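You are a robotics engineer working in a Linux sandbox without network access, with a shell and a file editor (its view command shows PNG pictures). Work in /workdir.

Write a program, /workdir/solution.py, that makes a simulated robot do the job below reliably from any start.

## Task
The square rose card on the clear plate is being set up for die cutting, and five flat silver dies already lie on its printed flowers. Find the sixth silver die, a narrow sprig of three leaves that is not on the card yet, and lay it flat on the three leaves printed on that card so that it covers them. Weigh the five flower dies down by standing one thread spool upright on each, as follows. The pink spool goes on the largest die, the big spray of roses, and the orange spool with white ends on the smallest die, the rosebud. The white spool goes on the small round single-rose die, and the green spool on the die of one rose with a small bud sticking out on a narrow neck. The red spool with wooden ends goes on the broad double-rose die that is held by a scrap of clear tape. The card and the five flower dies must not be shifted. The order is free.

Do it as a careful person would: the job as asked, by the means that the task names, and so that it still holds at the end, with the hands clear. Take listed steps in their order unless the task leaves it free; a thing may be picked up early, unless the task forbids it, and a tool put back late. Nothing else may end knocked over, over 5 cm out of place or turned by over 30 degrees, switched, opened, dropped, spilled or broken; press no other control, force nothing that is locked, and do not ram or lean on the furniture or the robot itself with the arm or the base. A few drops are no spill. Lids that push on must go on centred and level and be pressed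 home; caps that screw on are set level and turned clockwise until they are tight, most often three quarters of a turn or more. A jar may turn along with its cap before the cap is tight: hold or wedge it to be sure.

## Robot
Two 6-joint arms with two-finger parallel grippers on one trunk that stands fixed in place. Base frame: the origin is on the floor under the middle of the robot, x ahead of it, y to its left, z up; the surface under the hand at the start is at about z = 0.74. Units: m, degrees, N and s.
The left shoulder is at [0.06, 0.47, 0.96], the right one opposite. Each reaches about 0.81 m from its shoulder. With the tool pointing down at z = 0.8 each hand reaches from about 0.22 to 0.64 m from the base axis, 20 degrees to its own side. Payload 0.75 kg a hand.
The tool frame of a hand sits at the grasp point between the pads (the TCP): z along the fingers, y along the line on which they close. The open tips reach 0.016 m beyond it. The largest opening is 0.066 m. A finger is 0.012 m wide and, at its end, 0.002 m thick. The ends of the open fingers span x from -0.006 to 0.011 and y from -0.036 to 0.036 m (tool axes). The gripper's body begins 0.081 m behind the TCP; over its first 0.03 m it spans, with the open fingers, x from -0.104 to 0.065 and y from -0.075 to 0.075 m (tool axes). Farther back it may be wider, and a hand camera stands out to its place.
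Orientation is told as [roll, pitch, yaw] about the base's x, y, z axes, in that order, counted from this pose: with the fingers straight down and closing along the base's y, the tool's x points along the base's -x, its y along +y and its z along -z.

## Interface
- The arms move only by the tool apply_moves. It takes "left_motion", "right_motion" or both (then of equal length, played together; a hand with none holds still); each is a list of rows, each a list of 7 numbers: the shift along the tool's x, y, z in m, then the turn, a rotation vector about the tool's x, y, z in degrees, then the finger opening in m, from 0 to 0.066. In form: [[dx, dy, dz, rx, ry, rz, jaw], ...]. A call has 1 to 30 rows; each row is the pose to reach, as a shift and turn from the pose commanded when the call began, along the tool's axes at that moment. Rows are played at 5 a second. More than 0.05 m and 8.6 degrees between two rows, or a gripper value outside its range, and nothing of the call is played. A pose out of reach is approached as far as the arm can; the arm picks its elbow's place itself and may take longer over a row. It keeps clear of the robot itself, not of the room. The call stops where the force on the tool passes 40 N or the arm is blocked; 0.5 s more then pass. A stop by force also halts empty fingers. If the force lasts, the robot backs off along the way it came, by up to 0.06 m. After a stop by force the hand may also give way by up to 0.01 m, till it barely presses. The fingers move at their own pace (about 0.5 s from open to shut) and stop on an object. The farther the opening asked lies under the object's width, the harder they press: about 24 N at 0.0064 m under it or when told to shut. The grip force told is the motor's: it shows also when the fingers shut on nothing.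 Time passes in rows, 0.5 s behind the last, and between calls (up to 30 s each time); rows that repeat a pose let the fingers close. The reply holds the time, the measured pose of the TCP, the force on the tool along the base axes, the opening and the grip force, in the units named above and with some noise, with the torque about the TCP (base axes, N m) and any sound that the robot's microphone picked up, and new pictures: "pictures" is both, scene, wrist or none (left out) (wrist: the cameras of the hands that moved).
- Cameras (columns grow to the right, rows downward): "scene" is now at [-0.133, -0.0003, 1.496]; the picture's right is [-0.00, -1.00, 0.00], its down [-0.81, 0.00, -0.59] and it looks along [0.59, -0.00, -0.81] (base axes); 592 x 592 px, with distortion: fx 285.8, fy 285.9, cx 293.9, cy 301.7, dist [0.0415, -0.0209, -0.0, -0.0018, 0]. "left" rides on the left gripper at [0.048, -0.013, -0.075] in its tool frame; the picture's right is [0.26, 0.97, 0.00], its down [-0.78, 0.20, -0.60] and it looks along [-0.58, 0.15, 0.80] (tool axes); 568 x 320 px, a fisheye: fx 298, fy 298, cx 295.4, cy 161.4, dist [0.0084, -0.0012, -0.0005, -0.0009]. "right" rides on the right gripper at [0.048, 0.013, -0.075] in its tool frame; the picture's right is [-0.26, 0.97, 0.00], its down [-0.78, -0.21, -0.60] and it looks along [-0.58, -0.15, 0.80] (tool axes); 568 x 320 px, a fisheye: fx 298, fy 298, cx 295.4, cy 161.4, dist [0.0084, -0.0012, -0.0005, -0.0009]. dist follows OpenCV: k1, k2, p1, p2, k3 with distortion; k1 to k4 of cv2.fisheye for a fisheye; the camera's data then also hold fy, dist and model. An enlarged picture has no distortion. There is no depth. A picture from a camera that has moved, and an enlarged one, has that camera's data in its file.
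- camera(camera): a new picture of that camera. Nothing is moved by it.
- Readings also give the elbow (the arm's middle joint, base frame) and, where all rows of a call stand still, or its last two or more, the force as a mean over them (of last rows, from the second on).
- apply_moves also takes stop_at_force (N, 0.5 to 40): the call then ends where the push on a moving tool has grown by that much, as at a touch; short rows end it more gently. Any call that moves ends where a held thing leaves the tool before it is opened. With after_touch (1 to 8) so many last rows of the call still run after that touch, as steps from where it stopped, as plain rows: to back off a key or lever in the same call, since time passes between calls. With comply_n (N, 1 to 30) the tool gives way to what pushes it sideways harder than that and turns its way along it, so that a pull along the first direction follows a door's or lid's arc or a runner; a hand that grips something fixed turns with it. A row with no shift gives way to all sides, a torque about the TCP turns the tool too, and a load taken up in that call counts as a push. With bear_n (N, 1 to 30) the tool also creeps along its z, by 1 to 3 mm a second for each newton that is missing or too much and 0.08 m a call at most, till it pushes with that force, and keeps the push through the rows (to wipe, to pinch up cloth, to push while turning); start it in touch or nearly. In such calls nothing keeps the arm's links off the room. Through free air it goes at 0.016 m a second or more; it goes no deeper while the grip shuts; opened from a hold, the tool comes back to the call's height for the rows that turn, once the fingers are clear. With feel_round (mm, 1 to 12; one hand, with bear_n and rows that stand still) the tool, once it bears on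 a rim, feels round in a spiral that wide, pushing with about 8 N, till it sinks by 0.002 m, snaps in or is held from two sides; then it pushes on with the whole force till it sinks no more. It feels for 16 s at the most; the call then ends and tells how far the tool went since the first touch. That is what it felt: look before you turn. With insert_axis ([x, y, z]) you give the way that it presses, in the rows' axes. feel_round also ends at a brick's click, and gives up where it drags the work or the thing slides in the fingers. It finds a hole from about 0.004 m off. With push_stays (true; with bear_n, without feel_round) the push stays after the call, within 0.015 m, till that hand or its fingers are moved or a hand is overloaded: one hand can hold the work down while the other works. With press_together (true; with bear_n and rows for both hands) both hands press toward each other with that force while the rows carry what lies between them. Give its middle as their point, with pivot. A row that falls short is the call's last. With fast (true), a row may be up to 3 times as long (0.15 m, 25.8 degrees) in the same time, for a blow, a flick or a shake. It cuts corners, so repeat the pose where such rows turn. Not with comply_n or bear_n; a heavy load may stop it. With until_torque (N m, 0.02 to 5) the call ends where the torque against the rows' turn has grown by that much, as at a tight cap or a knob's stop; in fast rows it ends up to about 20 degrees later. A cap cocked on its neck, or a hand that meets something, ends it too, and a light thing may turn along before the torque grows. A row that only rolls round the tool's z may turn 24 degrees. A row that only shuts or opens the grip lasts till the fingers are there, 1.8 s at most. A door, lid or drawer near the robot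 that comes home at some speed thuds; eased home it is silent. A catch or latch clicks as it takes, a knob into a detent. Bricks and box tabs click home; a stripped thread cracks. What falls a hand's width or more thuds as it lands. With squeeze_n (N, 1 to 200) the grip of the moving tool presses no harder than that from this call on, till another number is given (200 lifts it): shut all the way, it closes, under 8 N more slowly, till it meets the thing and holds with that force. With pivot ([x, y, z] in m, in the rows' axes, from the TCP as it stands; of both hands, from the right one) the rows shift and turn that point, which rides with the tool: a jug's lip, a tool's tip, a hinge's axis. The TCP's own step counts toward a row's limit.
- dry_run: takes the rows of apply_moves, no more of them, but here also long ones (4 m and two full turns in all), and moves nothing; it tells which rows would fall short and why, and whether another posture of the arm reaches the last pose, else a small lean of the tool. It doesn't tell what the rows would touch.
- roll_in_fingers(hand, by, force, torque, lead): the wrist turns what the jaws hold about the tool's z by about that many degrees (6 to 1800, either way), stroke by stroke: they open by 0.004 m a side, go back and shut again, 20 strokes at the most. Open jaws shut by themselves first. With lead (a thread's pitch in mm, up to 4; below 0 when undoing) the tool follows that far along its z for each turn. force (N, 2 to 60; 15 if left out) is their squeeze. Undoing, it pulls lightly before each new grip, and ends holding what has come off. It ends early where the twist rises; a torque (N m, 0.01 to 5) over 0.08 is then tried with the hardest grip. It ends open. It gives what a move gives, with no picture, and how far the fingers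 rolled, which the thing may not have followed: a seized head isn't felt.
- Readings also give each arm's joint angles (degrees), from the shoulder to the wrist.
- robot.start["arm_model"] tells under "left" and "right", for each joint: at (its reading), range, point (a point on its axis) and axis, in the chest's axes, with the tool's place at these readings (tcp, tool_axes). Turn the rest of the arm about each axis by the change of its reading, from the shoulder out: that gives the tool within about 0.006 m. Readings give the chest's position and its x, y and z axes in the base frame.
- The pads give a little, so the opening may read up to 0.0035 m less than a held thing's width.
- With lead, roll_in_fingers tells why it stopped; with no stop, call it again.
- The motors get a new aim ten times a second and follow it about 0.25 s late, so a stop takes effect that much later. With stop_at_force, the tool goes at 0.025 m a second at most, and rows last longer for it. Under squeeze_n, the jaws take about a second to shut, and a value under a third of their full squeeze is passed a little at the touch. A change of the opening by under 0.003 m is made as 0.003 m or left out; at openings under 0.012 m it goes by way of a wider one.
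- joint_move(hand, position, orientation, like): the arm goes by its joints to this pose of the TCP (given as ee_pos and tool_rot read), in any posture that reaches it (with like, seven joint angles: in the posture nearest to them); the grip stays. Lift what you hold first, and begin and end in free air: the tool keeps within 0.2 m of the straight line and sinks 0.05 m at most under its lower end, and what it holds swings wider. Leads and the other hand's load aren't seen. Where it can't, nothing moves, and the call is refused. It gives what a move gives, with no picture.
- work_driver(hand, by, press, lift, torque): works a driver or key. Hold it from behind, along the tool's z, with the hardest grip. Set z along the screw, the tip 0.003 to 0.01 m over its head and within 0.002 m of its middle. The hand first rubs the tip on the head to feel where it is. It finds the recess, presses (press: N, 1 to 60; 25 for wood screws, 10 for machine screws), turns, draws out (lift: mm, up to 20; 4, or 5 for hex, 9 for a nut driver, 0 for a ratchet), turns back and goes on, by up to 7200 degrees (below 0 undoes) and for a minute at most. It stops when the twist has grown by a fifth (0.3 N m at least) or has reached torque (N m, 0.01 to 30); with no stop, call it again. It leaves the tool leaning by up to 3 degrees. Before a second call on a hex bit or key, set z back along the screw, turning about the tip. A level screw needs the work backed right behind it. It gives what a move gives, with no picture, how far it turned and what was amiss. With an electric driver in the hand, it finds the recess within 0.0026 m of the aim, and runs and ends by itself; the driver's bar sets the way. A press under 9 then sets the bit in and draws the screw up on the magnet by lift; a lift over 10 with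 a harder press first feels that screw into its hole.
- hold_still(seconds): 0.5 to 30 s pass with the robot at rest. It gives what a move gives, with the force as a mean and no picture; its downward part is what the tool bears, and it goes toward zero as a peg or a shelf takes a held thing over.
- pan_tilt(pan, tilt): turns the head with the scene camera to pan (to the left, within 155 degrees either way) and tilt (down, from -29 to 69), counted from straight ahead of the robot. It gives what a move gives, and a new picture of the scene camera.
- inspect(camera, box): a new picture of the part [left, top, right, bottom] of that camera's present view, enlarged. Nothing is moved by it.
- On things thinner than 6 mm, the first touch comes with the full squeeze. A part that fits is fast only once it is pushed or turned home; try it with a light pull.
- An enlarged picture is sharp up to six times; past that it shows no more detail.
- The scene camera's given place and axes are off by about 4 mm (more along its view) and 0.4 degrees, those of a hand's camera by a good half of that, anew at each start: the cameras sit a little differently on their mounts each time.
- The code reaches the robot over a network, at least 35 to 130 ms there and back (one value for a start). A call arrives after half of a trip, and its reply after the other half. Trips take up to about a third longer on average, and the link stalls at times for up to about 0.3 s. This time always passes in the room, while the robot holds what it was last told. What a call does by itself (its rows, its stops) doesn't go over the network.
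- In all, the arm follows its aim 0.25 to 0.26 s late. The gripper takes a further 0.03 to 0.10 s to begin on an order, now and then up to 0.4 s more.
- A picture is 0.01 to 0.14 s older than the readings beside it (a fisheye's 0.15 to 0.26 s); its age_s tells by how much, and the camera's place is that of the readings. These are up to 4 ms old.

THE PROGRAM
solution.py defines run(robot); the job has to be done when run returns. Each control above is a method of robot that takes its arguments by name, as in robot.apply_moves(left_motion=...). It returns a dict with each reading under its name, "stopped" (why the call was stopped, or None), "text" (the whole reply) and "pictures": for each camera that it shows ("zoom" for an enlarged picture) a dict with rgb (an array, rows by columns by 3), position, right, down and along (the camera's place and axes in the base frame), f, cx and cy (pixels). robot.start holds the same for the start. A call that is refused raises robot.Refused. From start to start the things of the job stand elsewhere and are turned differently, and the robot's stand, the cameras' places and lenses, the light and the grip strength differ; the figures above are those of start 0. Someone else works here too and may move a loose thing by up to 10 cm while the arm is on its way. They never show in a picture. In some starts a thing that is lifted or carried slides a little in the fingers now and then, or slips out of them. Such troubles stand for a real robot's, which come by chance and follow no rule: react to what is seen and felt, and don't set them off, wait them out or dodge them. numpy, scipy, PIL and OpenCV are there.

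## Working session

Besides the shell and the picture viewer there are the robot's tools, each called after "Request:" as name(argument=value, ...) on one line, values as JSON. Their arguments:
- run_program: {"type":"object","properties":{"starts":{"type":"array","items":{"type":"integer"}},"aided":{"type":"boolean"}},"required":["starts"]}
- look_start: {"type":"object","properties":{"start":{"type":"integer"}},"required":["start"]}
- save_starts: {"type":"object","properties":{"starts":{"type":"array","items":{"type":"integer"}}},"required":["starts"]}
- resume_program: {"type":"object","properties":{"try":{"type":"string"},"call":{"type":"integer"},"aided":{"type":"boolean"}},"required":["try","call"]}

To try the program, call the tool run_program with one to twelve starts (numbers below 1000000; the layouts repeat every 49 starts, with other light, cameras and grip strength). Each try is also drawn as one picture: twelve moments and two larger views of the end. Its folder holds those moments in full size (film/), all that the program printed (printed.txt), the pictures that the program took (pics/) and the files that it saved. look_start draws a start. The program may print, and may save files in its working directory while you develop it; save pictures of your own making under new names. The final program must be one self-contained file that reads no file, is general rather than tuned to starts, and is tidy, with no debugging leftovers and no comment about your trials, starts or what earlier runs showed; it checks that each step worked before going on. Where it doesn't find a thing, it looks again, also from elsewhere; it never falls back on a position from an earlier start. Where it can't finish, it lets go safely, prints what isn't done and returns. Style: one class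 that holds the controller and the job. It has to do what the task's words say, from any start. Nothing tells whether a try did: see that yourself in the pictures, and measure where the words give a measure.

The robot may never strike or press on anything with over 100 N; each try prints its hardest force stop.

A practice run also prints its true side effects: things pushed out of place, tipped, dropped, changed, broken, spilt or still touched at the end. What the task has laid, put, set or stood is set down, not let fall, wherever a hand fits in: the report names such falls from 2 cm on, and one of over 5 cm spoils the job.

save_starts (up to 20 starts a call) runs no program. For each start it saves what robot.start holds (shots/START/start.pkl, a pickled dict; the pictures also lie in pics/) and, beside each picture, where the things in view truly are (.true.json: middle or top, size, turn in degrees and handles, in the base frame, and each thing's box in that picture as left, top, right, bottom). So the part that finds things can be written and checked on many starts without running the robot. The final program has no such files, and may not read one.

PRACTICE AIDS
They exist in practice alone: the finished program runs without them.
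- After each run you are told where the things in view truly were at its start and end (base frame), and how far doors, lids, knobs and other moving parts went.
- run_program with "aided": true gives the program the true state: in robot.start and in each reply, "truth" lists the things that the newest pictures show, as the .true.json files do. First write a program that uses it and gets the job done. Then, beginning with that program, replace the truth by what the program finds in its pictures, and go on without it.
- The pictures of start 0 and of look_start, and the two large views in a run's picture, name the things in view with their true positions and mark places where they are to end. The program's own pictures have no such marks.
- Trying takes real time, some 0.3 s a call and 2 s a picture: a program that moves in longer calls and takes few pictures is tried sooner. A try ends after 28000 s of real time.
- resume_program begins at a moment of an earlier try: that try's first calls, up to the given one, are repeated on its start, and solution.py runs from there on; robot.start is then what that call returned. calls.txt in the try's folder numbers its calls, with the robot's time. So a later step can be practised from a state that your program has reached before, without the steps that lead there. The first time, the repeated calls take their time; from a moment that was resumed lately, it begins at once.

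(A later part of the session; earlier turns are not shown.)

Request:
run_program(starts=[0], aided=true)

```text
start 0: the program crashed; ended at 5 s after 10 calls; force stops 0; side effects: none; picture: runs/005_start0/film.png
truly, at the start (base frame, m): leaf trio die middle [0.521, -0.251, 0.837], turned -90.0 degrees; leaves printed on the pink topper top [0.525, -0.056, 0.746], turned -92.0 degrees; thread spool middle [0.334, 0.247, 0.762], turned 1.0 degrees; rose spray die middle [0.47, 0.021, 0.746], turned -92.0 degrees; thread spool middle [0.329, -0.163, 0.762], turned -43.0 degrees; rose and bud die middle [0.444, -0.038, 0.746], turned -92.0 degrees; thread spool middle [0.329, 0.17, 0.762], turned 46.0 degrees; double rose die middle [0.528, 0.043, 0.746], turned -92.0 degrees; thread spool middle [0.403, 0.25, 0.762], turned 99.0 degrees; single rose die middle [0.54, -0.014, 0.746], turned -92.0 degrees; thread spool middle [0.296, -0.067, 0.762], turned 156.0 degrees; rosebud die middle [0.492, -0.048, 0.746], turned -92.0 degrees; bead jar lid middle [0.52, -0.25, 0.829], turned -90.0 degrees; lamp head middle [0.627, 0.163, 1.196], turned to -0.0 degrees (shut 0.0, open 60.0); bead jar middle [0.52, -0.25, 0.786], turned -90.0 degrees; brown non-stick liner middle [0.474, 0.034, 0.74], turned -90.0 degrees
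truly, at the end (base frame, m): leaf trio die middle [0.521, -0.251, 0.837], turned -90.0 degrees; leaves printed on the pink topper top [0.525, -0.056, 0.746], turned -92.0 degrees; thread spool middle [0.334, 0.247, 0.762], turned 1.0 degrees; rose spray die middle [0.47, 0.021, 0.746], turned -92.0 degrees; thread spool middle [0.329, -0.163, 0.762], turned -43.0 degrees; rose and bud die middle [0.444, -0.038, 0.746], turned -92.0 degrees; thread spool middle [0.329, 0.17, 0.762], turned 46.0 degrees; double rose die middle [0.528, 0.043, 0.746], turned -92.0 degrees; thread spool middle [0.403, 0.25, 0.762], turned 99.0 degrees; single rose die middle [0.54, -0.014, 0.746], turned -92.0 degrees; thread spool middle [0.296, -0.067, 0.762], turned 156.0 degrees; rosebud die middle [0.492, -0.048, 0.746], turned -92.0 degrees; bead jar lid middle [0.52, -0.25, 0.829], turned -90.0 degrees; bead jar middle [0.52, -0.25, 0.786], turned -90.0 degrees; scored cutting plate middle [0.468, 0.001, 0.744], turned -91.0 degrees; pink rose topper card middle [0.489, 0.001, 0.746], turned -92.0 degrees
truly, parts that move: lamp head turns from 0 (shut) to 60 (open) degrees: -0 at the start, -0 to -0 on the way, -0 at the end
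[0.0, 0.0, 1.0]]
head pan, tilt: [-0.3, 53.9]
taken
2.83 times; it has an f, cx and cy of its own
{'position': array([-1.330e-01, -3.000e-04,  1.496e+00]), 'right': array([-0.0045, -1.    ,  0.    ]), 'down': array([-0.8078,  0.0037, -0.5895]), 'along': array([ 0.5895, -0.0027, -0.8078]), 'f': 809.8, 'cx': 292.4, 'cy': 342.8, 'age_s': 0.031, 'rgb': (592, 592, 3)}
{'position': array([-1.330e-01, -3.000e-04,  1.496e+00]), 'right': array([-0.0045, -1.    ,  0.    ]), 'down': array([-0.8078,  0.0037, -0.5895]), 'along': array([ 0.5895, -0.0027, -0.8078]), 'f': 1694.4, 'cx': 289.2, 'cy': 365.0, 'age_s': 0.034, 'rgb': (592, 592, 3)}
{'position': array([-1.330e-01, -3.000e-04,  1.496e+00]), 'right': array([-0.0045, -1.    ,  0.    ]), 'down': array([-0.8078,  0.0037, -0.5895]), 'along': array([ 0.5895, -0.0027, -0.8078]), 'f': 2122.0, 'cx': -267.1, 'cy': 604.4, 'age_s': 0.038, 'rgb': (592, 592, 3)}
t: 4.8
left_ee_pos: [0.3011, 0.3291, 1.0428]
left_tool_rot: [0.9, 1.5, 0.3]
left_wrist_force: [10.3, -5.8, 4.7]
left_moment: [0.12, 0.31, 0.0]
left_opening: 0.066
left_grasp_force: 0.1
left_joint angles: [30.4, -13.8, 0.0, 108.2, 0.0, 87.3, 30.6]
left_elbow: [0.0479, 0.4772, 1.266]
right_ee_pos: [0.4653, -0.2534, 0.9142]
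right_tool_rot: [-0.6, 1.2, 0.2]
right_wrist_force: [-16.2, -9.4, -0.7]
right_moment: [-0.12, 0.28, 0.04]
right_opening: 0.066
right_grasp_force: 0.1
right_joint angles: [28.1, 24.7, 0.0, 83.6, 0.1, 73.1, 27.9]
right_elbow: [0.2181, -0.386, 1.208]
chest position: [0.0001, -0.0, 0.9599]
chest axes: [[1.0, 0.0, 0.0], [0.0, 1.0, 0.0], [0.0, 0.0, 1.0]]
head pan, tilt: [-0.3, 53.9]
taken
{'position': array([ 0.4207, -0.2404,  0.9894]), 'right': array([ 0.2543,  0.967 , -0.0168]), 'down': array([ 0.7877, -0.197 ,  0.5836]), 'along': array([ 0.5611, -0.1616, -0.8119]), 'f': 768.2, 'cx': 269.5, 'cy': 348.6, 'age_s': 0.226, 'rgb': (568, 568, 3)}
Traceback (most recent call last):
  File "solution.py", line 17, in run
    r=robot.joint_move(hand='right',position=[0.44,0,0.88],orientation=[0,0,0]); print(r['text'])
Refused: it found no way there; nothing moved
```

```bash
cd /workdir; ls -R runs/005_start0; cat runs/005_start0/calls.txt; head -40 runs/005_start0/printed.txt
```

```text
runs/005_start0:
calls.txt
film
film.png
pics
printed.txt
solution.py

runs/005_start0/film:
00_0s.png
01_0s.png
02_0s.png
03_3s.png
04_3s.png
05_3s.png
06_3s.png
07_3s.png
08_3s.png
09_5s.png
10_5s.png
11_5s.png

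runs/005_start0/pics:
000_left.json
000_left.png
000_right.json
000_right.png
000_scene.json
000_scene.png
003_scene.json
003_scene.png
004_zoom.json
004_zoom.png
005_zoom.json
005_zoom.png
006_zoom.json
006_zoom.png
008_right.json
008_right.png
009_zoom.json
009_zoom.png
1 1.4 s joint_move
2 2.9 s joint_move
3 3.0 s camera
4 3.0 s inspect
5 3.1 s inspect
6 3.2 s inspect
7 4.8 s joint_move
8 4.9 s camera
9 5.0 s inspect
['Refused', 'start']
dict_keys(['stopped', 'text', 't', 'left_ee_pos', 'left_tool_rot', 'left_wrist_force', 'left_moment', 'left_opening', 'left_grasp_force', 'left_joint angles', 'left_elbow', 'right_ee_pos', 'right_tool_rot', 'right_wrist_force', 'right_moment', 'right_opening', 'right_grasp_force', 'right_joint angles', 'right_elbow', 'chest position', 'chest axes', 'head pan, tilt', 'truth', 'pictures', 'arm_model'])
t: 1.4
left_ee_pos: [0.3017, 0.328, 1.0434]
left_tool_rot: [0.9, 1.5, 0.3]
left_wrist_force: [11.0, -7.0, 6.1]
left_moment: [0.09, 0.33, 0.05]
left_opening: 0.066
left_grasp_force: 0.1
left_joint angles: [30.5, -13.6, 0.0, 107.9, 0.0, 87.4, 30.7]
left_elbow: [0.0491, 0.4761, 1.266]
right_ee_pos: [0.3146, -0.1618, 1.072]
right_tool_rot: [-0.5, 0.5, 0.1]
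right_wrist_force: [-2.1, -1.6, -1.9]
right_moment: [-0.05, -0.1, -0.04]
right_opening: 0.066
right_grasp_force: 0.0
right_joint angles: [50.4, 8.4, 0.0, 77.0, 0.1, 95.2, 50.3]
right_elbow: [0.1259, -0.391, 1.248]
chest position: [0.0001, -0.0, 0.9599]
chest axes: [[1.0, 0.0, 0.0], [0.0, 1.0, 0.0], [0.0, 0.0, 1.0]]
head pan, tilt: [-0.3, 53.9]
t: 2.9
left_ee_pos: [0.3013, 0.3288, 1.0429]
left_tool_rot: [0.9, 1.5, 0.3]
left_wrist_force: [10.8, -7.1, 5.4]
left_moment: [0.1, 0.32, 0.01]
left_opening: 0.066
left_grasp_force: 0.0
left_joint angles: [30.4, -13.7, 0.0, 108.1, 0.0, 87.4, 30.6]
left_elbow: [0.0491, 0.4771, 1.2658]
right_ee_pos: [0.3019, -0.3979, 1.045]
right_tool_rot: [-0.4, 1.4, 0.1]
right_wrist_force: [11.9, 4.7, 6.7]
right_moment: [-0.02, 0.32, -0.05]
right_opening: 0.066
right_grasp_force: 0.1
right_joint angles: [16.5, -19.1, 0.0, 112.6, 0.0, 88.0, 16.4]
right_elbow: [0.02, -0.4821, 1.263]
chest position: [0.0001, -0.0, 0.9599]
```

View /workdir/runs/005_start0/film.png

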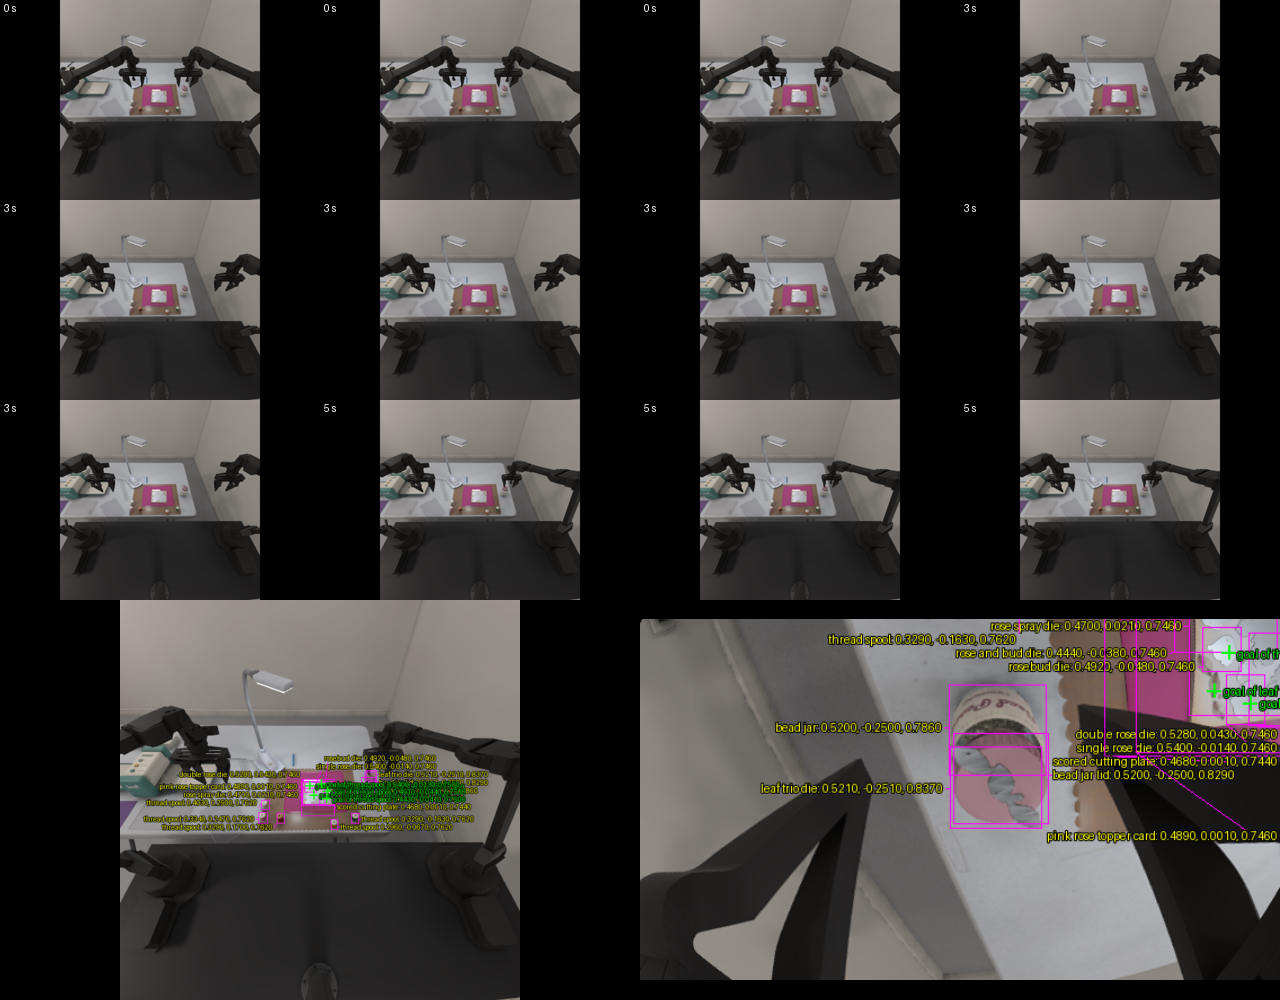

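View /workdir/runs/005_start0/pics/004_zoom.png

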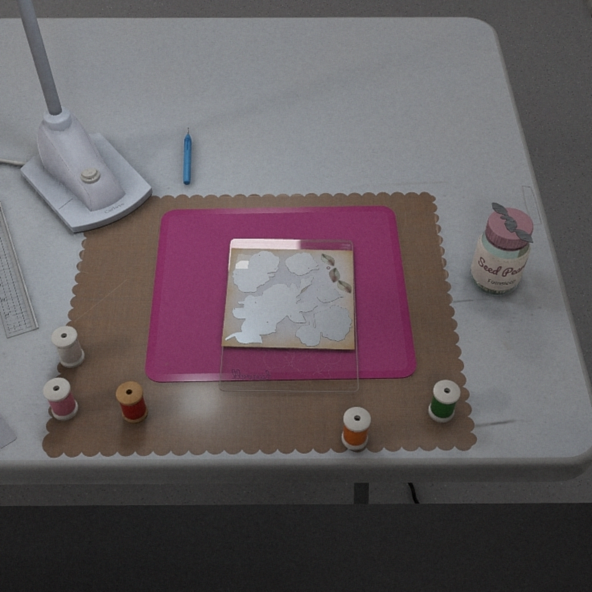

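View /workdir/runs/005_start0/pics/005_zoom.png

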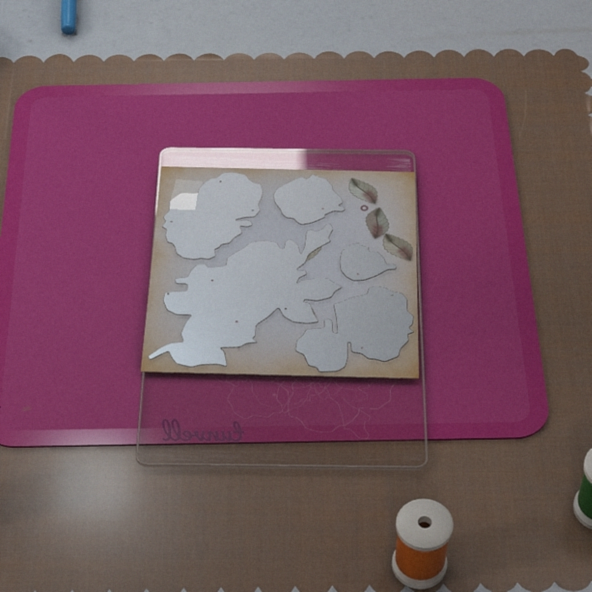

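View /workdir/runs/005_start0/pics/006_zoom.png

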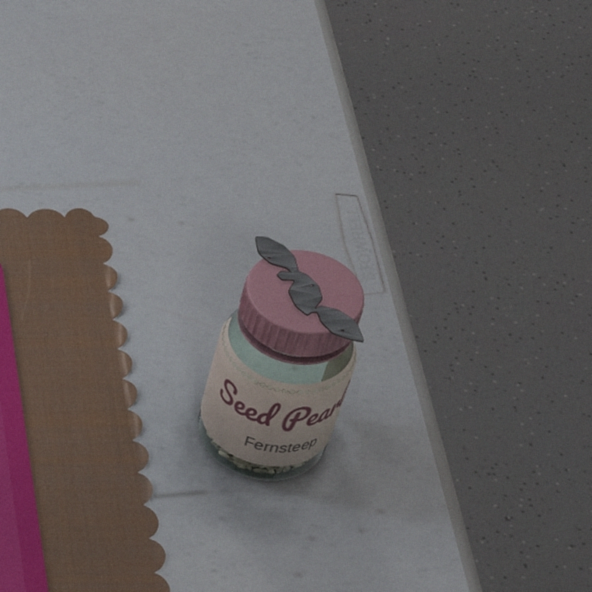

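View /workdir/runs/005_start0/pics/009_zoom.png

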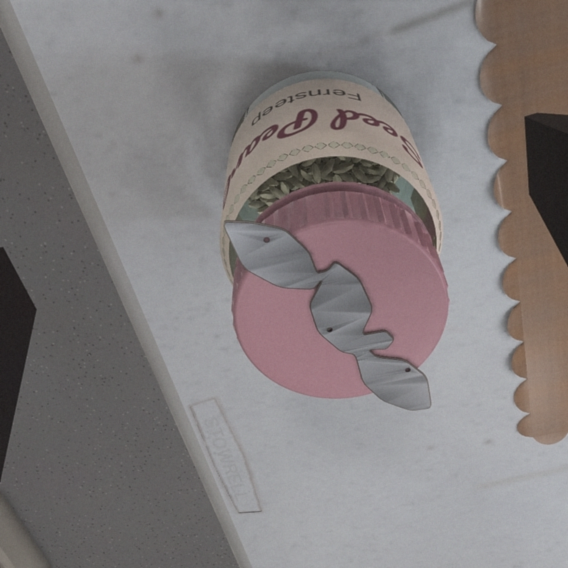

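```bash
mkdir -p /workdir/dev; cd /workdir; cat > dev/lib.py <<'E'
import numpy as np, pickle, cv2, time
from scipy.spatial.transform import Rotation as Rot
R0=np.diag([-1.,1,-1])
def rot(rpy): return Rot.from_euler('xyz',rpy,degrees=True).as_matrix()@R0
def rpy(R): return Rot.from_matrix(R@R0).as_euler('xyz',degrees=True)
def T(p,R):
    M=np.eye(4); M[:3,:3]=R; M[:3,3]=p; return M
def rv(R): return Rot.from_matrix(R).as_rotvec()
def ex(v): return Rot.from_rotvec(v).as_matrix()
def pose(p,head,tilt,roll=0):
    return T(p,ex([0,0,np.radians(head)])@ex([0,-np.radians(tilt),0])@R0@ex([0,0,np.radians(roll)]))
J=[0,1,3,4,5,6]
class Kin:
    def __init__(s,start,h):
        m=start['arm_model'][h]; c=np.array(start['chest position']); c=np.array([0,0,0.96])
        s.at=np.radians(np.array(m['at'])[J]); s.pt=np.array(m['point'])[J]+c; s.ax=np.array(m['axis'])[J]
        s.ax/=np.linalg.norm(s.ax,axis=1)[:,None]
        s.rng=np.radians(np.array(m['range'])[J])
        R=Rot.from_matrix(np.array(m['tool_axes']).T).as_matrix()
        s.M=T(np.array(m['tcp'])+c,R)
    def fk(s,q,jac=False):
        M=np.eye(4); A=[];P=[]
        for i in range(6):
            A.append(M[:3,:3]@s.ax[i]); P.append(M[:3,:3]@s.pt[i]+M[:3,3])
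            R=ex(s.ax[i]*(q[i]-s.at[i])); M=M@T(s.pt[i]-R@s.pt[i],R)
        M=M@s.M
        if not jac: return M
        A=np.array(A);P=np.array(P)
        return M,np.vstack([np.cross(A,M[:3,3]-P).T,A.T])
    def ik(s,G,q):
        q=np.array(q,float)
        for it in range(60):
            M,Jm=s.fk(q,True)
            e=np.r_[G[:3,3]-M[:3,3],rv(G[:3,:3]@M[:3,:3].T)*0.2]
            if np.linalg.norm(e)<1e-6: break
            Jm[3:]*=0.2
            dq=np.linalg.solve(Jm.T@Jm+1e-5*np.eye(6),Jm.T@e)
            dq*=min(1,0.3/np.abs(dq).max())
            q=np.clip(q+dq,s.rng[:,0],s.rng[:,1])
        return q,np.linalg.norm(e)
class Bot:
    def __init__(s,robot):
        s.r=robot; s.last=robot.start; s.kin={h:Kin(robot.start,h) for h in('left','right')}
        s.cmd={h:s.meas(h) for h in s.kin}; s.jaw={h:0.066 for h in s.kin}; s.log=[]
    def meas(s,h): return T(s.last[h+'_ee_pos'],rot(s.last[h+'_tool_rot']))
    def q(s,h): return np.radians(np.array(s.last[h+'_joint angles'])[J])
    def jm(s,h,G):
        s.last=s.r.joint_move(hand=h,position=G[:3,3].tolist(),orientation=rpy(G[:3,:3]).tolist()); s.cmd[h]=G.copy(); s.rec('jm',h)
    def rec(s,tag,h,pic=None):
        s.log.append(dict(tag=tag,h=h,cmd=s.cmd[h].copy(),meas=s.meas(h),q=s.q(h),t=s.last['t'],jaw=s.last[h+'_opening'],gf=s.last[h+'_grasp_force'],f=s.last[h+'_wrist_force'],m=s.last[h+'_moment'],pic=pic,truth=s.last.get('truth'),stopped=s.last['stopped']))
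    def go(s,h,G,jaw=None,v=0.03,w=6,hold=0,tag='go',**kw):
        C=s.cmd[h]; D=np.linalg.inv(C)@G; p=D[:3,3]; r=np.degrees(rv(D[:3,:3]))
        if jaw is not None: s.jaw[h]=jaw
        n=max(1,int(np.ceil(max(np.linalg.norm(p)/v,np.linalg.norm(r)/w))))
        if n+hold>30:
            s.go(h,C@T(p/2,ex(np.radians(r/2))),None,v,w,0,tag,**kw); return s.go(h,G,None,v,w,hold,tag,**kw)
        rows=[[*(p*k/n),*(r*k/n),s.jaw[h]] for k in list(range(1,n+1))+[n]*hold]
        s.last=s.r.apply_moves(**{h+'_motion':[[float(x) for x in w_] for w_ in rows]},**kw); s.cmd[h]=G.copy()
        if s.last['stopped']: print('STOP',s.last['stopped'])
        s.rec(tag,h); return s.last
    def snap(s,cam,box=None,tag='pic',h=None):
        r=s.r.camera(camera=cam) if box is None else s.r.inspect(camera=cam,box=[int(b) for b in box])
        p=r['pictures'][cam if box is None else 'zoom']
        if 'left_ee_pos' in r: s.last=r
        s.rec(tag,h or (cam if cam!='scene' else 'right'),p); s.log[-1]['cam']=cam
        return p
    def save(s): pickle.dump(dict(log=s.log,start={k:v for k,v in s.r.start.items() if k!='pictures'}),open('log.pkl','wb'))
def project(p,X):
    X=np.atleast_2d(X); R=np.array([p['right'],p['down'],p['along']]); c=(X-p['position'])@R.T
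    if p.get('model')=='fisheye':
        r=np.hypot(c[:,0],c[:,1]); th=np.arctan2(r,c[:,2]); k=p['dist']; d=th*(1+k[0]*th**2+k[1]*th**4+k[2]*th**6+k[3]*th**8)/np.maximum(r,1e-9)
        return np.c_[p['cx']+p['f']*c[:,0]*d,p['cy']+p['fy']*c[:,1]*d]
    x=c[:,0]/c[:,2]; y=c[:,1]/c[:,2]
    if p.get('model')=='radial':
        k1,k2,p1,p2,k3=p['dist']; r2=x*x+y*y; g=1+k1*r2+k2*r2**2+k3*r2**3
        x,y=x*g+2*p1*x*y+p2*(r2+2*x*x),y*g+p1*(r2+2*y*y)+2*p2*x*y
    return np.c_[p['cx']+p['f']*x,p['cy']+p.get('fy',p['f'])*y]
def boxat(p,X,r):
    u=project(p,X)[0]; return [u[0]-r,u[1]-r,u[0]+r,u[1]+r]
E
cat > dev/e1.py <<'E'
def run(robot):
    b=Bot(robot); np.set_printoptions(precision=2,suppress=True,linewidth=160)
    try:
        b.jm('left',pose([0.3,0.33,1.05],0,0))
        b.jm('right',pose([0.42,-0.12,0.95],40,20))
        h='right'; k=b.kin[h]
        def rep(tag):
            qc,e=k.ik(b.cmd[h],b.q(h)); qm,e2=k.ik(b.meas(h),b.q(h))
            print(tag,'t',b.last['t'],'qc',np.degrees(qc),'qc-q',np.degrees(qc-qm),'q-qm',np.degrees(b.q(h)-qm),'dp',1000*(b.cmd[h][:3,3]-b.meas(h)[:3,3]))
        G=pose([0.47,-0.05,0.85],45,25)
        b.go(h,G); rep('a')
        for i in range(3):
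            b.last=robot.hold_still(seconds=1); rep('hold')
        q0,_=k.ik(G,b.q(h))
        sc=robot.start['pictures']['scene']
        b.snap('scene',[245,220,400,340]); b.snap(h)
        for j in range(6):
            for d in [1,2,3,2,1,0,-1,-2,-3,0]:
                q=q0.copy(); q[j]+=np.radians(d)
                b.go(h,k.fk(q),hold=1); rep(f'j{j} {d}')
                if abs(d)==3 or d==0: b.snap(h,tag=f'j{j} {d}')
    finally: b.save()
E
cat dev/lib.py dev/e1.py > solution.py
```

```text
(no output)
```

Request:
run_program(starts=[0], aided=true)

```text
start 0: the program ran to its end; ended at 69 s after 92 calls; force stops 0; side effects: none; picture: runs/006_start0/film.png
truly, at the start (base frame, m): leaf trio die middle [0.521, -0.251, 0.837], turned -90.0 degrees; leaves printed on the pink topper top [0.525, -0.056, 0.746], turned -92.0 degrees; thread spool middle [0.334, 0.247, 0.762], turned 1.0 degrees; rose spray die middle [0.47, 0.021, 0.746], turned -92.0 degrees; thread spool middle [0.329, -0.163, 0.762], turned -43.0 degrees; rose and bud die middle [0.444, -0.038, 0.746], turned -92.0 degrees; thread spool middle [0.329, 0.17, 0.762], turned 46.0 degrees; double rose die middle [0.528, 0.043, 0.746], turned -92.0 degrees; thread spool middle [0.403, 0.25, 0.762], turned 99.0 degrees; single rose die middle [0.54, -0.014, 0.746], turned -92.0 degrees; thread spool middle [0.296, -0.067, 0.762], turned 156.0 degrees; rosebud die middle [0.492, -0.048, 0.746], turned -92.0 degrees; bead jar lid middle [0.52, -0.25, 0.829], turned -90.0 degrees; lamp head middle [0.627, 0.163, 1.196], turned to -0.0 degrees (shut 0.0, open 60.0); bead jar middle [0.52, -0.25, 0.786], turned -90.0 degrees; brown non-stick liner middle [0.474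, 0.034, 0.74], turned -90.0 degrees
truly, at the end (base frame, m): leaf trio die middle [0.521, -0.251, 0.837], turned -90.0 degrees; leaves printed on the pink topper top [0.525, -0.056, 0.746], turned -92.0 degrees; thread spool middle [0.334, 0.247, 0.762], turned 1.0 degrees; rose spray die middle [0.47, 0.021, 0.746], turned -92.0 degrees; thread spool middle [0.329, -0.163, 0.762], turned -43.0 degrees; rose and bud die middle [0.444, -0.038, 0.746], turned -92.0 degrees; thread spool middle [0.329, 0.17, 0.762], turned 46.0 degrees; double rose die middle [0.528, 0.043, 0.746], turned -92.0 degrees; thread spool middle [0.403, 0.25, 0.762], turned 99.0 degrees; single rose die middle [0.54, -0.014, 0.746], turned -92.0 degrees; thread spool middle [0.296, -0.067, 0.762], turned 156.0 degrees; rosebud die middle [0.492, -0.048, 0.746], turned -92.0 degrees; scored cutting plate middle [0.468, 0.001, 0.744], turned -91.0 degrees; pink rose topper card middle [0.489, 0.001, 0.746], turned -92.0 degrees; pink silicone mat middle [0.508, 0.012, 0.741], turned -90.0 degrees; brown non-stick liner middle [0.474, 0.034, 0.74], turned -90.0 degrees
truly, parts that move: lamp head turns from 0 (shut) to 60 (open) degrees: -0 at the start, -0 to -0 on the way, -0 at the end
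84 -0.25 -0.08 -0.4   0.08] q-qm [ 0.03  0.06 -0.06 -0.05  0.05 -0.02] dp [ 3.01  3.21 10.66]
j4 0 t 55.3 qc [45.8  37.99 77.41 -0.53 39.65  1.09] qc-q [ 0.02 -0.88 -0.13 -0.04 -0.29  0.04] q-qm [ 0.02  0.03  0.06 -0.01 -0.14 -0.05] dp [ 2.3  2.5 10.2]
j4 -1 t 56.4 qc [45.8  37.99 77.41 -0.53 38.65  1.09] qc-q [ 0.01 -0.87 -0.24 -0.   -0.19  0.  ] q-qm [ 0.01  0.04 -0.05  0.03  0.06 -0.09] dp [ 2.48  2.67 10.7 ]
j4 -2 t 57.3 qc [45.8  37.99 77.41 -0.53 37.65  1.09] qc-q [ 0.   -0.95 -0.08  0.02 -0.77 -0.02] q-qm [ 0.   -0.04  0.11  0.05 -0.12 -0.11] dp [ 3.23  3.43 11.45]
j4 -3 t 58.3 qc [45.8  37.99 77.41 -0.53 36.65  1.09] qc-q [ 0.03 -0.89 -0.22 -0.02 -0.19  0.13] q-qm [ 0.03  0.01 -0.03 -0.1   0.07  0.13] dp [ 2.27  2.66 10.96]
j4 0 t 59.3 qc [45.8  37.99 77.41 -0.53 39.65  1.09] qc-q [ 0.   -0.91 -0.19  0.07 -0.1   0.03] q-qm [ 0.   -0.    0.   -0.    0.05  0.04] dp [ 2.1  2.4 10.6]
j5 1 t 60.3 qc [45.8  37.99 77.41 -0.53 39.65  2.09] qc-q [-0.05 -0.92 -0.16  0.21 -0.33 -0.22] q-qm [ 0.06 -0.01  0.03 -0.06  0.02  0.08] dp [ 2.6  2.7 10.8]
j5 2 t 61.3 qc [45.8  37.99 77.41 -0.53 39.65  3.09] qc-q [-0.06 -0.92 -0.18 -0.06 -0.29  0.25] q-qm [ 0.05 -0.01  0.01 -0.03 -0.04  0.05] dp [ 3.1  2.2 10.9]
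j5 3 t 62.3 qc [45.8  37.99 77.41 -0.53 39.65  4.09] qc-q [-0.08 -0.94 -0.17 -0.04 -0.26  0.3 ] q-qm [ 0.02 -0.03  0.02  0.09 -0.01 -0.1 ] dp [ 3.21  2.   11.  ]
j5 2 t 63.3 qc [45.8  37.99 77.41 -0.53 39.65  3.09] qc-q [-0.09 -0.97 -0.15  0.07 -0.46 -0.53] q-qm [ 0.01 -0.07  0.04  0.1  -0.01 -0.12] dp [ 3.5  2.5 11.5]
j5 1 t 64.2 qc [45.8  37.99 77.41 -0.53 39.65  2.09] qc-q [-0.05 -0.99 -0.09  0.1  -0.21 -0.41] q-qm [ 0.05  0.01  0.1   0.03 -0.06 -0.  ] dp [ 2.4  2.1 11. ]
j5 0 t 65.2 qc [45.8  37.99 77.41 -0.53 39.65  1.09] qc-q [-0.05 -1.   -0.07 -0.1  -0.53 -0.07] q-qm [ 0.05  0.01  0.02 -0.07 -0.08  0.03] dp [ 3.4  2.4 11.4]
j5 -1 t 66.2 qc [45.8  37.99 77.41 -0.53 39.65  0.09] qc-q [-0.08 -0.97 -0.14  0.02  0.02 -0.18] q-qm [ 0.02  0.03 -0.05  0.05  0.07 -0.07] dp [ 2.4  1.4 10.8]
j5 -2 t 67.2 qc [45.8  37.99 77.41 -0.53 39.65 -0.91] qc-q [-0.06 -1.02 -0.04  0.   -0.12 -0.23] q-qm [ 0.04 -0.02  0.15  0.03 -0.07 -0.03] dp [ 2.3  1.5 10.9]
j5 -3 t 68.2 qc [45.8  37.99 77.41 -0.53 39.65 -1.91] qc-q [-0.05 -1.03 -0.07 -0.06 -0.28 -0.17] q-qm [ 0.05 -0.02  0.03 -0.03 -0.03  0.04] dp [ 2.79  1.9  11.3 ]
j5 0 t 69.2 qc [45.8  37.99 77.41 -0.53 39.65  1.09] qc-q [-0.07 -1.02 -0.08  0.23 -0.5   0.12] q-qm [ 0.03 -0.01  0.01  0.05 -0.05 -0.07] dp [ 3.   2.8 11.6]
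```

```bash
cd /workdir; ls runs/006_start0 runs/006_start0/pics | head -20; cut -c1-200 runs/006_start0/printed.txt | sed -e 's/qc \[[^]]*\]//' -e 's/q-qm \[[^]]*\]//' | head -44
```

```text
runs/006_start0:
calls.txt
film
film.png
log.pkl
pics
printed.txt
solution.py

runs/006_start0/pics:
000_left.json
000_left.png
000_right.json
000_right.png
000_scene.json
000_scene.png
008_zoom.json
008_zoom.png
009_right.json
009_right.png
a t 4.6  qc-q [ 0.31 -0.28 -0.7  -0.2  -0.71  0.16]  dp [2.7 6.7 8.2]
hold t 6.2  qc-q [ 0.27 -0.54 -0.42 -0.17 -0.64  0.1 ]  dp [2.1 5.5 9. ]
hold t 7.7  qc-q [ 0.26 -0.52 -0.47 -0.16 -0.41  0.08]  dp [1.8 5.1 8.8]
hold t 9.3  qc-q [ 0.25 -0.58 -0.34 -0.16 -0.48  0.07]  dp [1.6 4.8 8.7]
j0 1 t 10.4  qc-q [ 0.23 -0.58 -0.35 -0.21 -0.37  0.18]  dp [1.51 4.39 8.6 ]
j0 2 t 11.3  qc-q [ 0.25 -0.59 -0.36  0.01  0.05 -0.06]  dp [0.09 3.95 8.2 ]
j0 3 t 12.3  qc-q [ 0.2  -0.58 -0.39 -0.02 -0.13  0.01]  dp [0.96 4.08 8.5 ]
j0 2 t 13.3  qc-q [-0.08 -0.6  -0.39 -0.   -0.11  0.2 ]  dp [3.09 2.15 8.7 ]
j0 1 t 14.3  qc-q [-0.02 -0.66 -0.24 -0.45 -0.3   0.51]  dp [3.31 1.79 8.6 ]
j0 0 t 15.2  qc-q [-0.15 -0.7  -0.26  0.19 -0.24 -0.02]  dp [3.3 1.8 9.1]
j0 -1 t 16.3  qc-q [-0.03 -0.66 -0.33 -0.29 -0.2   0.37]  dp [3.37 1.98 9.1 ]
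j0 -2 t 17.2  qc-q [-0.21 -0.78 -0.12  0.23 -0.29 -0.1 ]  dp [3.41 1.04 9.2 ]
j0 -3 t 18.2  qc-q [-0.07 -0.77 -0.12 -0.42 -0.3   0.44]  dp [3.42 0.97 9.1 ]
j0 0 t 19.4  qc-q [ 0.2  -0.76 -0.14  0.07 -0.    0.03]  dp [-0.   3.2  8.6]
j1 1 t 20.4  qc-q [ 0.14 -0.31 -0.18  0.1  -0.01 -0.05]  dp [-0.    2.36  4.27]
j1 2 t 21.4  qc-q [ 0.08 -0.24 -0.22  0.12  0.06 -0.13]  dp [0.37 1.89 3.68]
j1 3 t 22.4  qc-q [ 0.01 -0.5  -0.21  0.12 -0.29 -0.2 ]  dp [2.13 2.7  6.63]
j1 2 t 23.5  qc-q [ 0.01 -1.51 -0.22  0.07 -0.07 -0.06]  dp [ 3.37  3.89 16.68]
j1 1 t 24.4  qc-q [ 0.01 -2.5  -0.22  0.07 -0.08 -0.06]  dp [ 4.9   5.46 26.77]
j1 0 t 25.4  qc-q [-0.03 -2.81 -0.32  0.26 -0.17 -0.24]  dp [ 5.7  6.3 30.8]
j1 -1 t 26.5  qc-q [-0.04 -2.8  -0.29  0.29 -0.11 -0.27]  dp [ 5.08  5.61 30.56]
j1 -2 t 27.4  qc-q [ 0.01 -2.94 -0.34 -0.14 -0.42  0.01]  dp [ 6.13  6.   32.85]
j1 -3 t 28.4  qc-q [ 0.02 -3.17 -0.19 -0.12 -0.44  0.01]  dp [ 5.45  5.45 34.37]
j1 0 t 29.6  qc-q [-0.02 -0.5  -0.17 -0.1  -0.12 -0.03]  dp [1.9 1.4 6.4]
j2 1 t 30.6  qc-q [-0.03 -0.61  0.28  0.05 -0.17 -0.16]  dp [0.29 0.09 4.75]
j2 2 t 31.6  qc-q [-0.03 -0.59  0.18  0.18 -0.09 -0.27]  dp [0.31 0.49 4.99]
j2 3 t 32.6  qc-q [-0.01 -0.58  0.46  0.14 -0.38 -0.22]  dp [-0.24  0.13  3.53]
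j2 2 t 33.6  qc-q [-0.01 -0.61 -0.51  0.15 -0.28 -0.23]  dp [3.41 3.89 9.49]
j2 1 t 34.6  qc-q [-0.   -0.65 -0.51  0.16 -0.44 -0.23]  dp [ 3.69  4.29 10.25]
j2 0 t 35.5  qc-q [ 0.02 -0.66 -0.43  0.02 -0.31 -0.1 ]  dp [3.1 3.5 9.8]
j2 -1 t 36.6  qc-q [ 0.01 -0.69 -0.15  0.04 -0.57 -0.11]  dp [2.53 2.94 8.85]
j2 -2 t 37.5  qc-q [ 0.01 -0.77 -0.33  0.06 -0.6  -0.11]  dp [ 3.29  3.8  10.99]
j2 -3 t 38.5  qc-q [-0.01 -0.76 -0.65  0.1  -0.29 -0.16]  dp [ 3.76  4.07 12.62]
j2 0 t 39.5  qc-q [ 0.   -0.71  0.17  0.2  -0.37 -0.24]  dp [0.8 1.5 6.7]
j3 1 t 40.5  qc-q [-0.02 -0.75 -0.24  0.25  0.   -0.18]  dp [1.71 2.25 9.1 ]
j3 2 t 41.5  qc-q [ 0.02 -0.72 -0.3   0.07  0.07 -0.05]  dp [1.72 2.31 9.13]
j3 3 t 42.5  qc-q [-0.05 -0.78 -0.26  0.11  0.04 -0.2 ]  dp [2.15 1.89 9.5 ]
j3 2 t 43.5  qc-q [ 0.01 -0.76 -0.27  0.17 -0.03 -0.05]  dp [1.82 2.51 9.43]
j3 1 t 44.5  qc-q [ 0.06 -0.78 -0.25 -0.43 -0.04  0.42]  dp [2.41 1.95 9.6 ]
j3 0 t 45.4  qc-q [ 0.09 -0.8  -0.22 -0.21 -0.08  0.42]  dp [1.8 2.5 9.6]
j3 -1 t 46.5  qc-q [ 0.05 -0.85 -0.17 -0.19 -0.38 -0.03]  dp [ 2.61  2.86 10.34]
j3 -2 t 47.4  qc-q [ 0.07 -0.8  -0.24 -0.27 -0.35  0.2 ]  dp [ 2.72  3.04 10.21]
j3 -3 t 48.4  qc-q [ 0.07 -0.83 -0.2  -0.71 -0.35  0.31]  dp [ 3.35  2.22 10.31]
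j3 0 t 49.4  qc-q [ 0.07 -0.81 -0.25  0.17 -0.45  0.01]  dp [ 2.3  3.9 10.4]
```

```bash
cd /workdir; cat > dev/mont.py <<'E'
import sys,cv2,numpy as np
def mont(ims,cols,w=None):
    if w: ims=[cv2.resize(i,(w,int(i.shape[0]*w/i.shape[1])),interpolation=cv2.INTER_AREA if i.shape[1]>w else cv2.INTER_CUBIC) for i in ims]
    H=max(i.shape[0] for i in ims);W=max(i.shape[1] for i in ims)
    rows=(len(ims)+cols-1)//cols
    M=np.zeros((rows*H,cols*W,3),np.uint8)
    for k,i in enumerate(ims):
        if i.ndim==2: i=cv2.cvtColor(i,cv2.COLOR_GRAY2BGR)
        M[k//cols*H:k//cols*H+i.shape[0],k%cols*W:k%cols*W+i.shape[1]]=i
    return M
if __name__=='__main__':
    cv2.imwrite('/workdir/m.png',mont([cv2.imread(f) for f in sys.argv[3:]],int(sys.argv[1]),int(sys.argv[2])))
E
python3 dev/mont.py 2 0 runs/006_start0/pics/008_zoom.png runs/006_start0/pics/009_right.png
```

```text
(no output)
```

View /workdir/m.png

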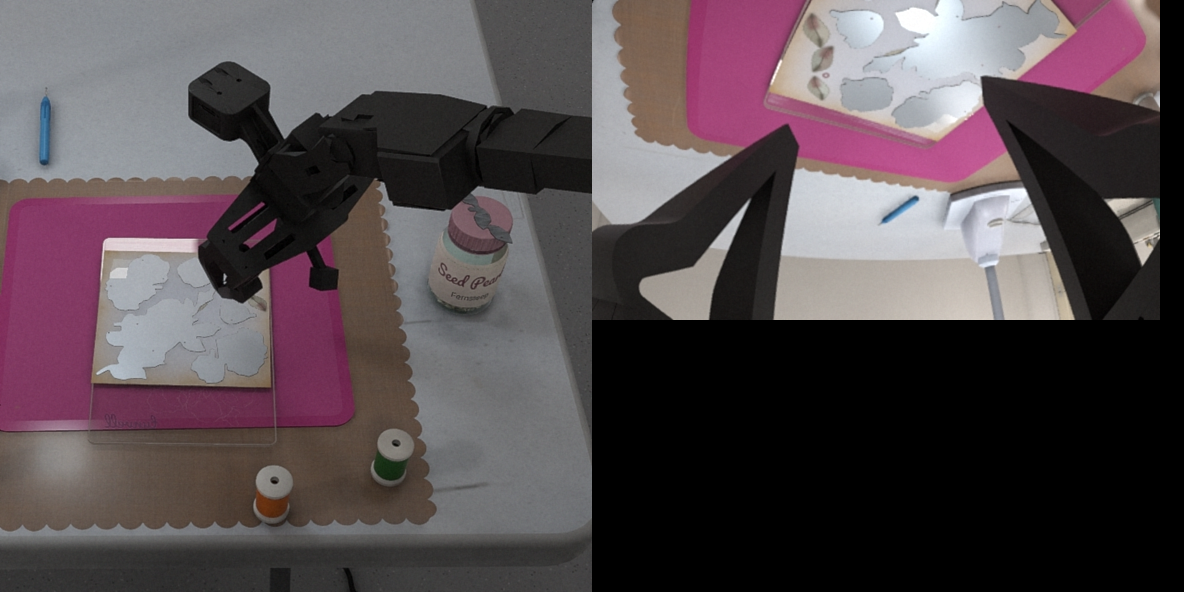

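```bash
cd /workdir; grep -h -o '{"name": "pink rose topper card[^}]*}' shots/5/pics/*scene.true.json; grep -h -o '{"name": "\(scored\|pink sil\|low-tack\|white task\|clear grid\|lamp sw\)[^}]*}' shots/{10,11,23}/pics/*.true.json | sed 's/, "box.*//' | sort -u
cat >> dev/lib.py <<'E'
def truth(robot,name):
    return [t for t in robot.start['truth'] if t['name']==name]
SH={'left':np.array([0.06,0.47,0.96]),'right':np.array([0.06,-0.47,0.96])}
def radial(h,p): return np.degrees(np.arctan2(p[1]-SH[h][1],p[0]-SH[h][0]))
def mintilt(h,p,lim=0.585):
    r=np.hypot(*(np.array(p)[:2]-SH[h][:2]))
    for t in np.arange(0,80,1.):
        if np.hypot(r-0.2*np.sin(np.radians(t)),p[2]+0.2*np.cos(np.radians(t))-0.96)<lim: return t
    return 80
E
cat > dev/e2.py <<'E'
def run(robot):
    b=Bot(robot); np.set_printoptions(precision=2,suppress=True,linewidth=160)
    try:
        pr=np.array(truth(robot,'leaves printed on the pink topper')[0]['top']); card=pr+[-0.036,0.057,0]; jar=pr+[-0.004,-0.195,0.091]
        b.jm('left',pose([0.3,0.40,1.05],-10,0))
        b.jm('right',pose([0.3,-0.42,1.05],10,0))
        sc=robot.start['pictures']['scene']
        b.snap('scene',boxat(sc,card+[-0.07,0.02,0],105),tag='wide')
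        b.snap('scene',boxat(sc,card,49),tag='card')
        b.snap('scene',boxat(sc,jar,49),tag='jar')
        for h in ('right','left'):
            sg=1 if h=='right' else -1
            b.jm(h,pose(card+[-0.12,-sg*0.12,0.2],sg*40,10))
            for d,dh,dt in [([-0.07,-0.07,0.12],0,0),([-0.07,-0.07,0.07],25,0),([-0.07,-0.07,0.07],-25,0),([-0.01,-0.02,0.08],0,0),([-0.01,-0.02,0.05],0,10),([-0.1,-0.02,0.08],-30,0),([0.0,-0.12,0.08],40,0)]:
                p=card+np.array(d)*[1,sg,1]
                b.go(h,pose(p,radial(h,p)+sg*dh,mintilt(h,p)+dt),hold=2)
                b.snap(h,tag='cardview')
            b.go(h,pose(card+[-0.12,-sg*0.12,0.2],sg*40,10))
            if h=='right':
                for d,t in [([-0.05,-0.03,0.06],0),([-0.04,-0.025,0.03],20),([0.0,0.0,0.05],0)]:
                    p=jar+d
                    b.go(h,pose(p,30,max(t,mintilt(h,p))),hold=2)
                    q=b.snap(h,tag='jarview'); b.snap(h,boxat(q,jar,110),tag='jarzoom')
                b.go(h,pose(jar+[-0.05,-0.03,0.12],30,10))
            b.jm(h,pose([0.3,-sg*0.42,1.05],sg*10,0))
    finally: b.save()
E
cat dev/lib.py dev/e2.py > solution.py
```

```text
{"name": "pink rose topper card", "centre": [0.489, 0.001, 0.746], "size": [0.152, 0.152, 0.0], "yaw": -92.0, "tilt": 0, "foot_top_z": [0.745, 0.746], "box": [288, 228, 335, 267]}
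{"name": "clear grid ruler", "centre": [0.535, 0.424, 0.741], "size": [0.318, 0.038, 0.002], "yaw": 23.0, "tilt": 0, "foot_top_z": [0.74, 0.742]
{"name": "lamp switch", "centre": [0.611, 0.308, 0.786], "handles": [[0.612, 0.308, 0.788]], "moves": "turns", "axis": [-0.61, 0.79, 0.0], "pivot": [0.611, 0.308, 0.785], "now": 9.0, "shut_open": [-9.0, 9.0]
{"name": "lamp switch", "centre": [0.611, 0.308, 0.786], "handles": [[0.612, 0.308, 0.788]], "moves": "turns", "axis": [-0.61, 0.79, 0.0], "pivot": [0.611, 0.308, 0.785], "now": 9.0, "shut_open": [-9.0, 9.0]}
{"name": "low-tack tape piece", "centre": [0.495, 0.059, 0.746], "size": [0.019, 0.025, 0.001], "yaw": -90.0, "tilt": 0, "foot_top_z": [0.746, 0.747]
{"name": "low-tack tape piece", "centre": [0.495, 0.059, 0.746], "size": [0.019, 0.025, 0.001], "yaw": -90.0, "tilt": 0, "foot_top_z": [0.746, 0.747]}
{"name": "pink silicone mat", "centre": [0.508, 0.012, 0.741], "size": [0.31, 0.277, 0.002], "yaw": -90.0, "tilt": 0, "foot_top_z": [0.74, 0.742]
{"name": "scored cutting plate", "centre": [0.468, 0.001, 0.744], "size": [0.155, 0.229, 0.003], "yaw": -91.0, "tilt": 0, "foot_top_z": [0.742, 0.745]
{"name": "white task lamp", "centre": [0.638, 0.323, 0.975], "size": [0.124, 0.167, 0.469], "yaw": -52.0, "tilt": 0, "foot_top_z": [0.74, 1.21]
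```

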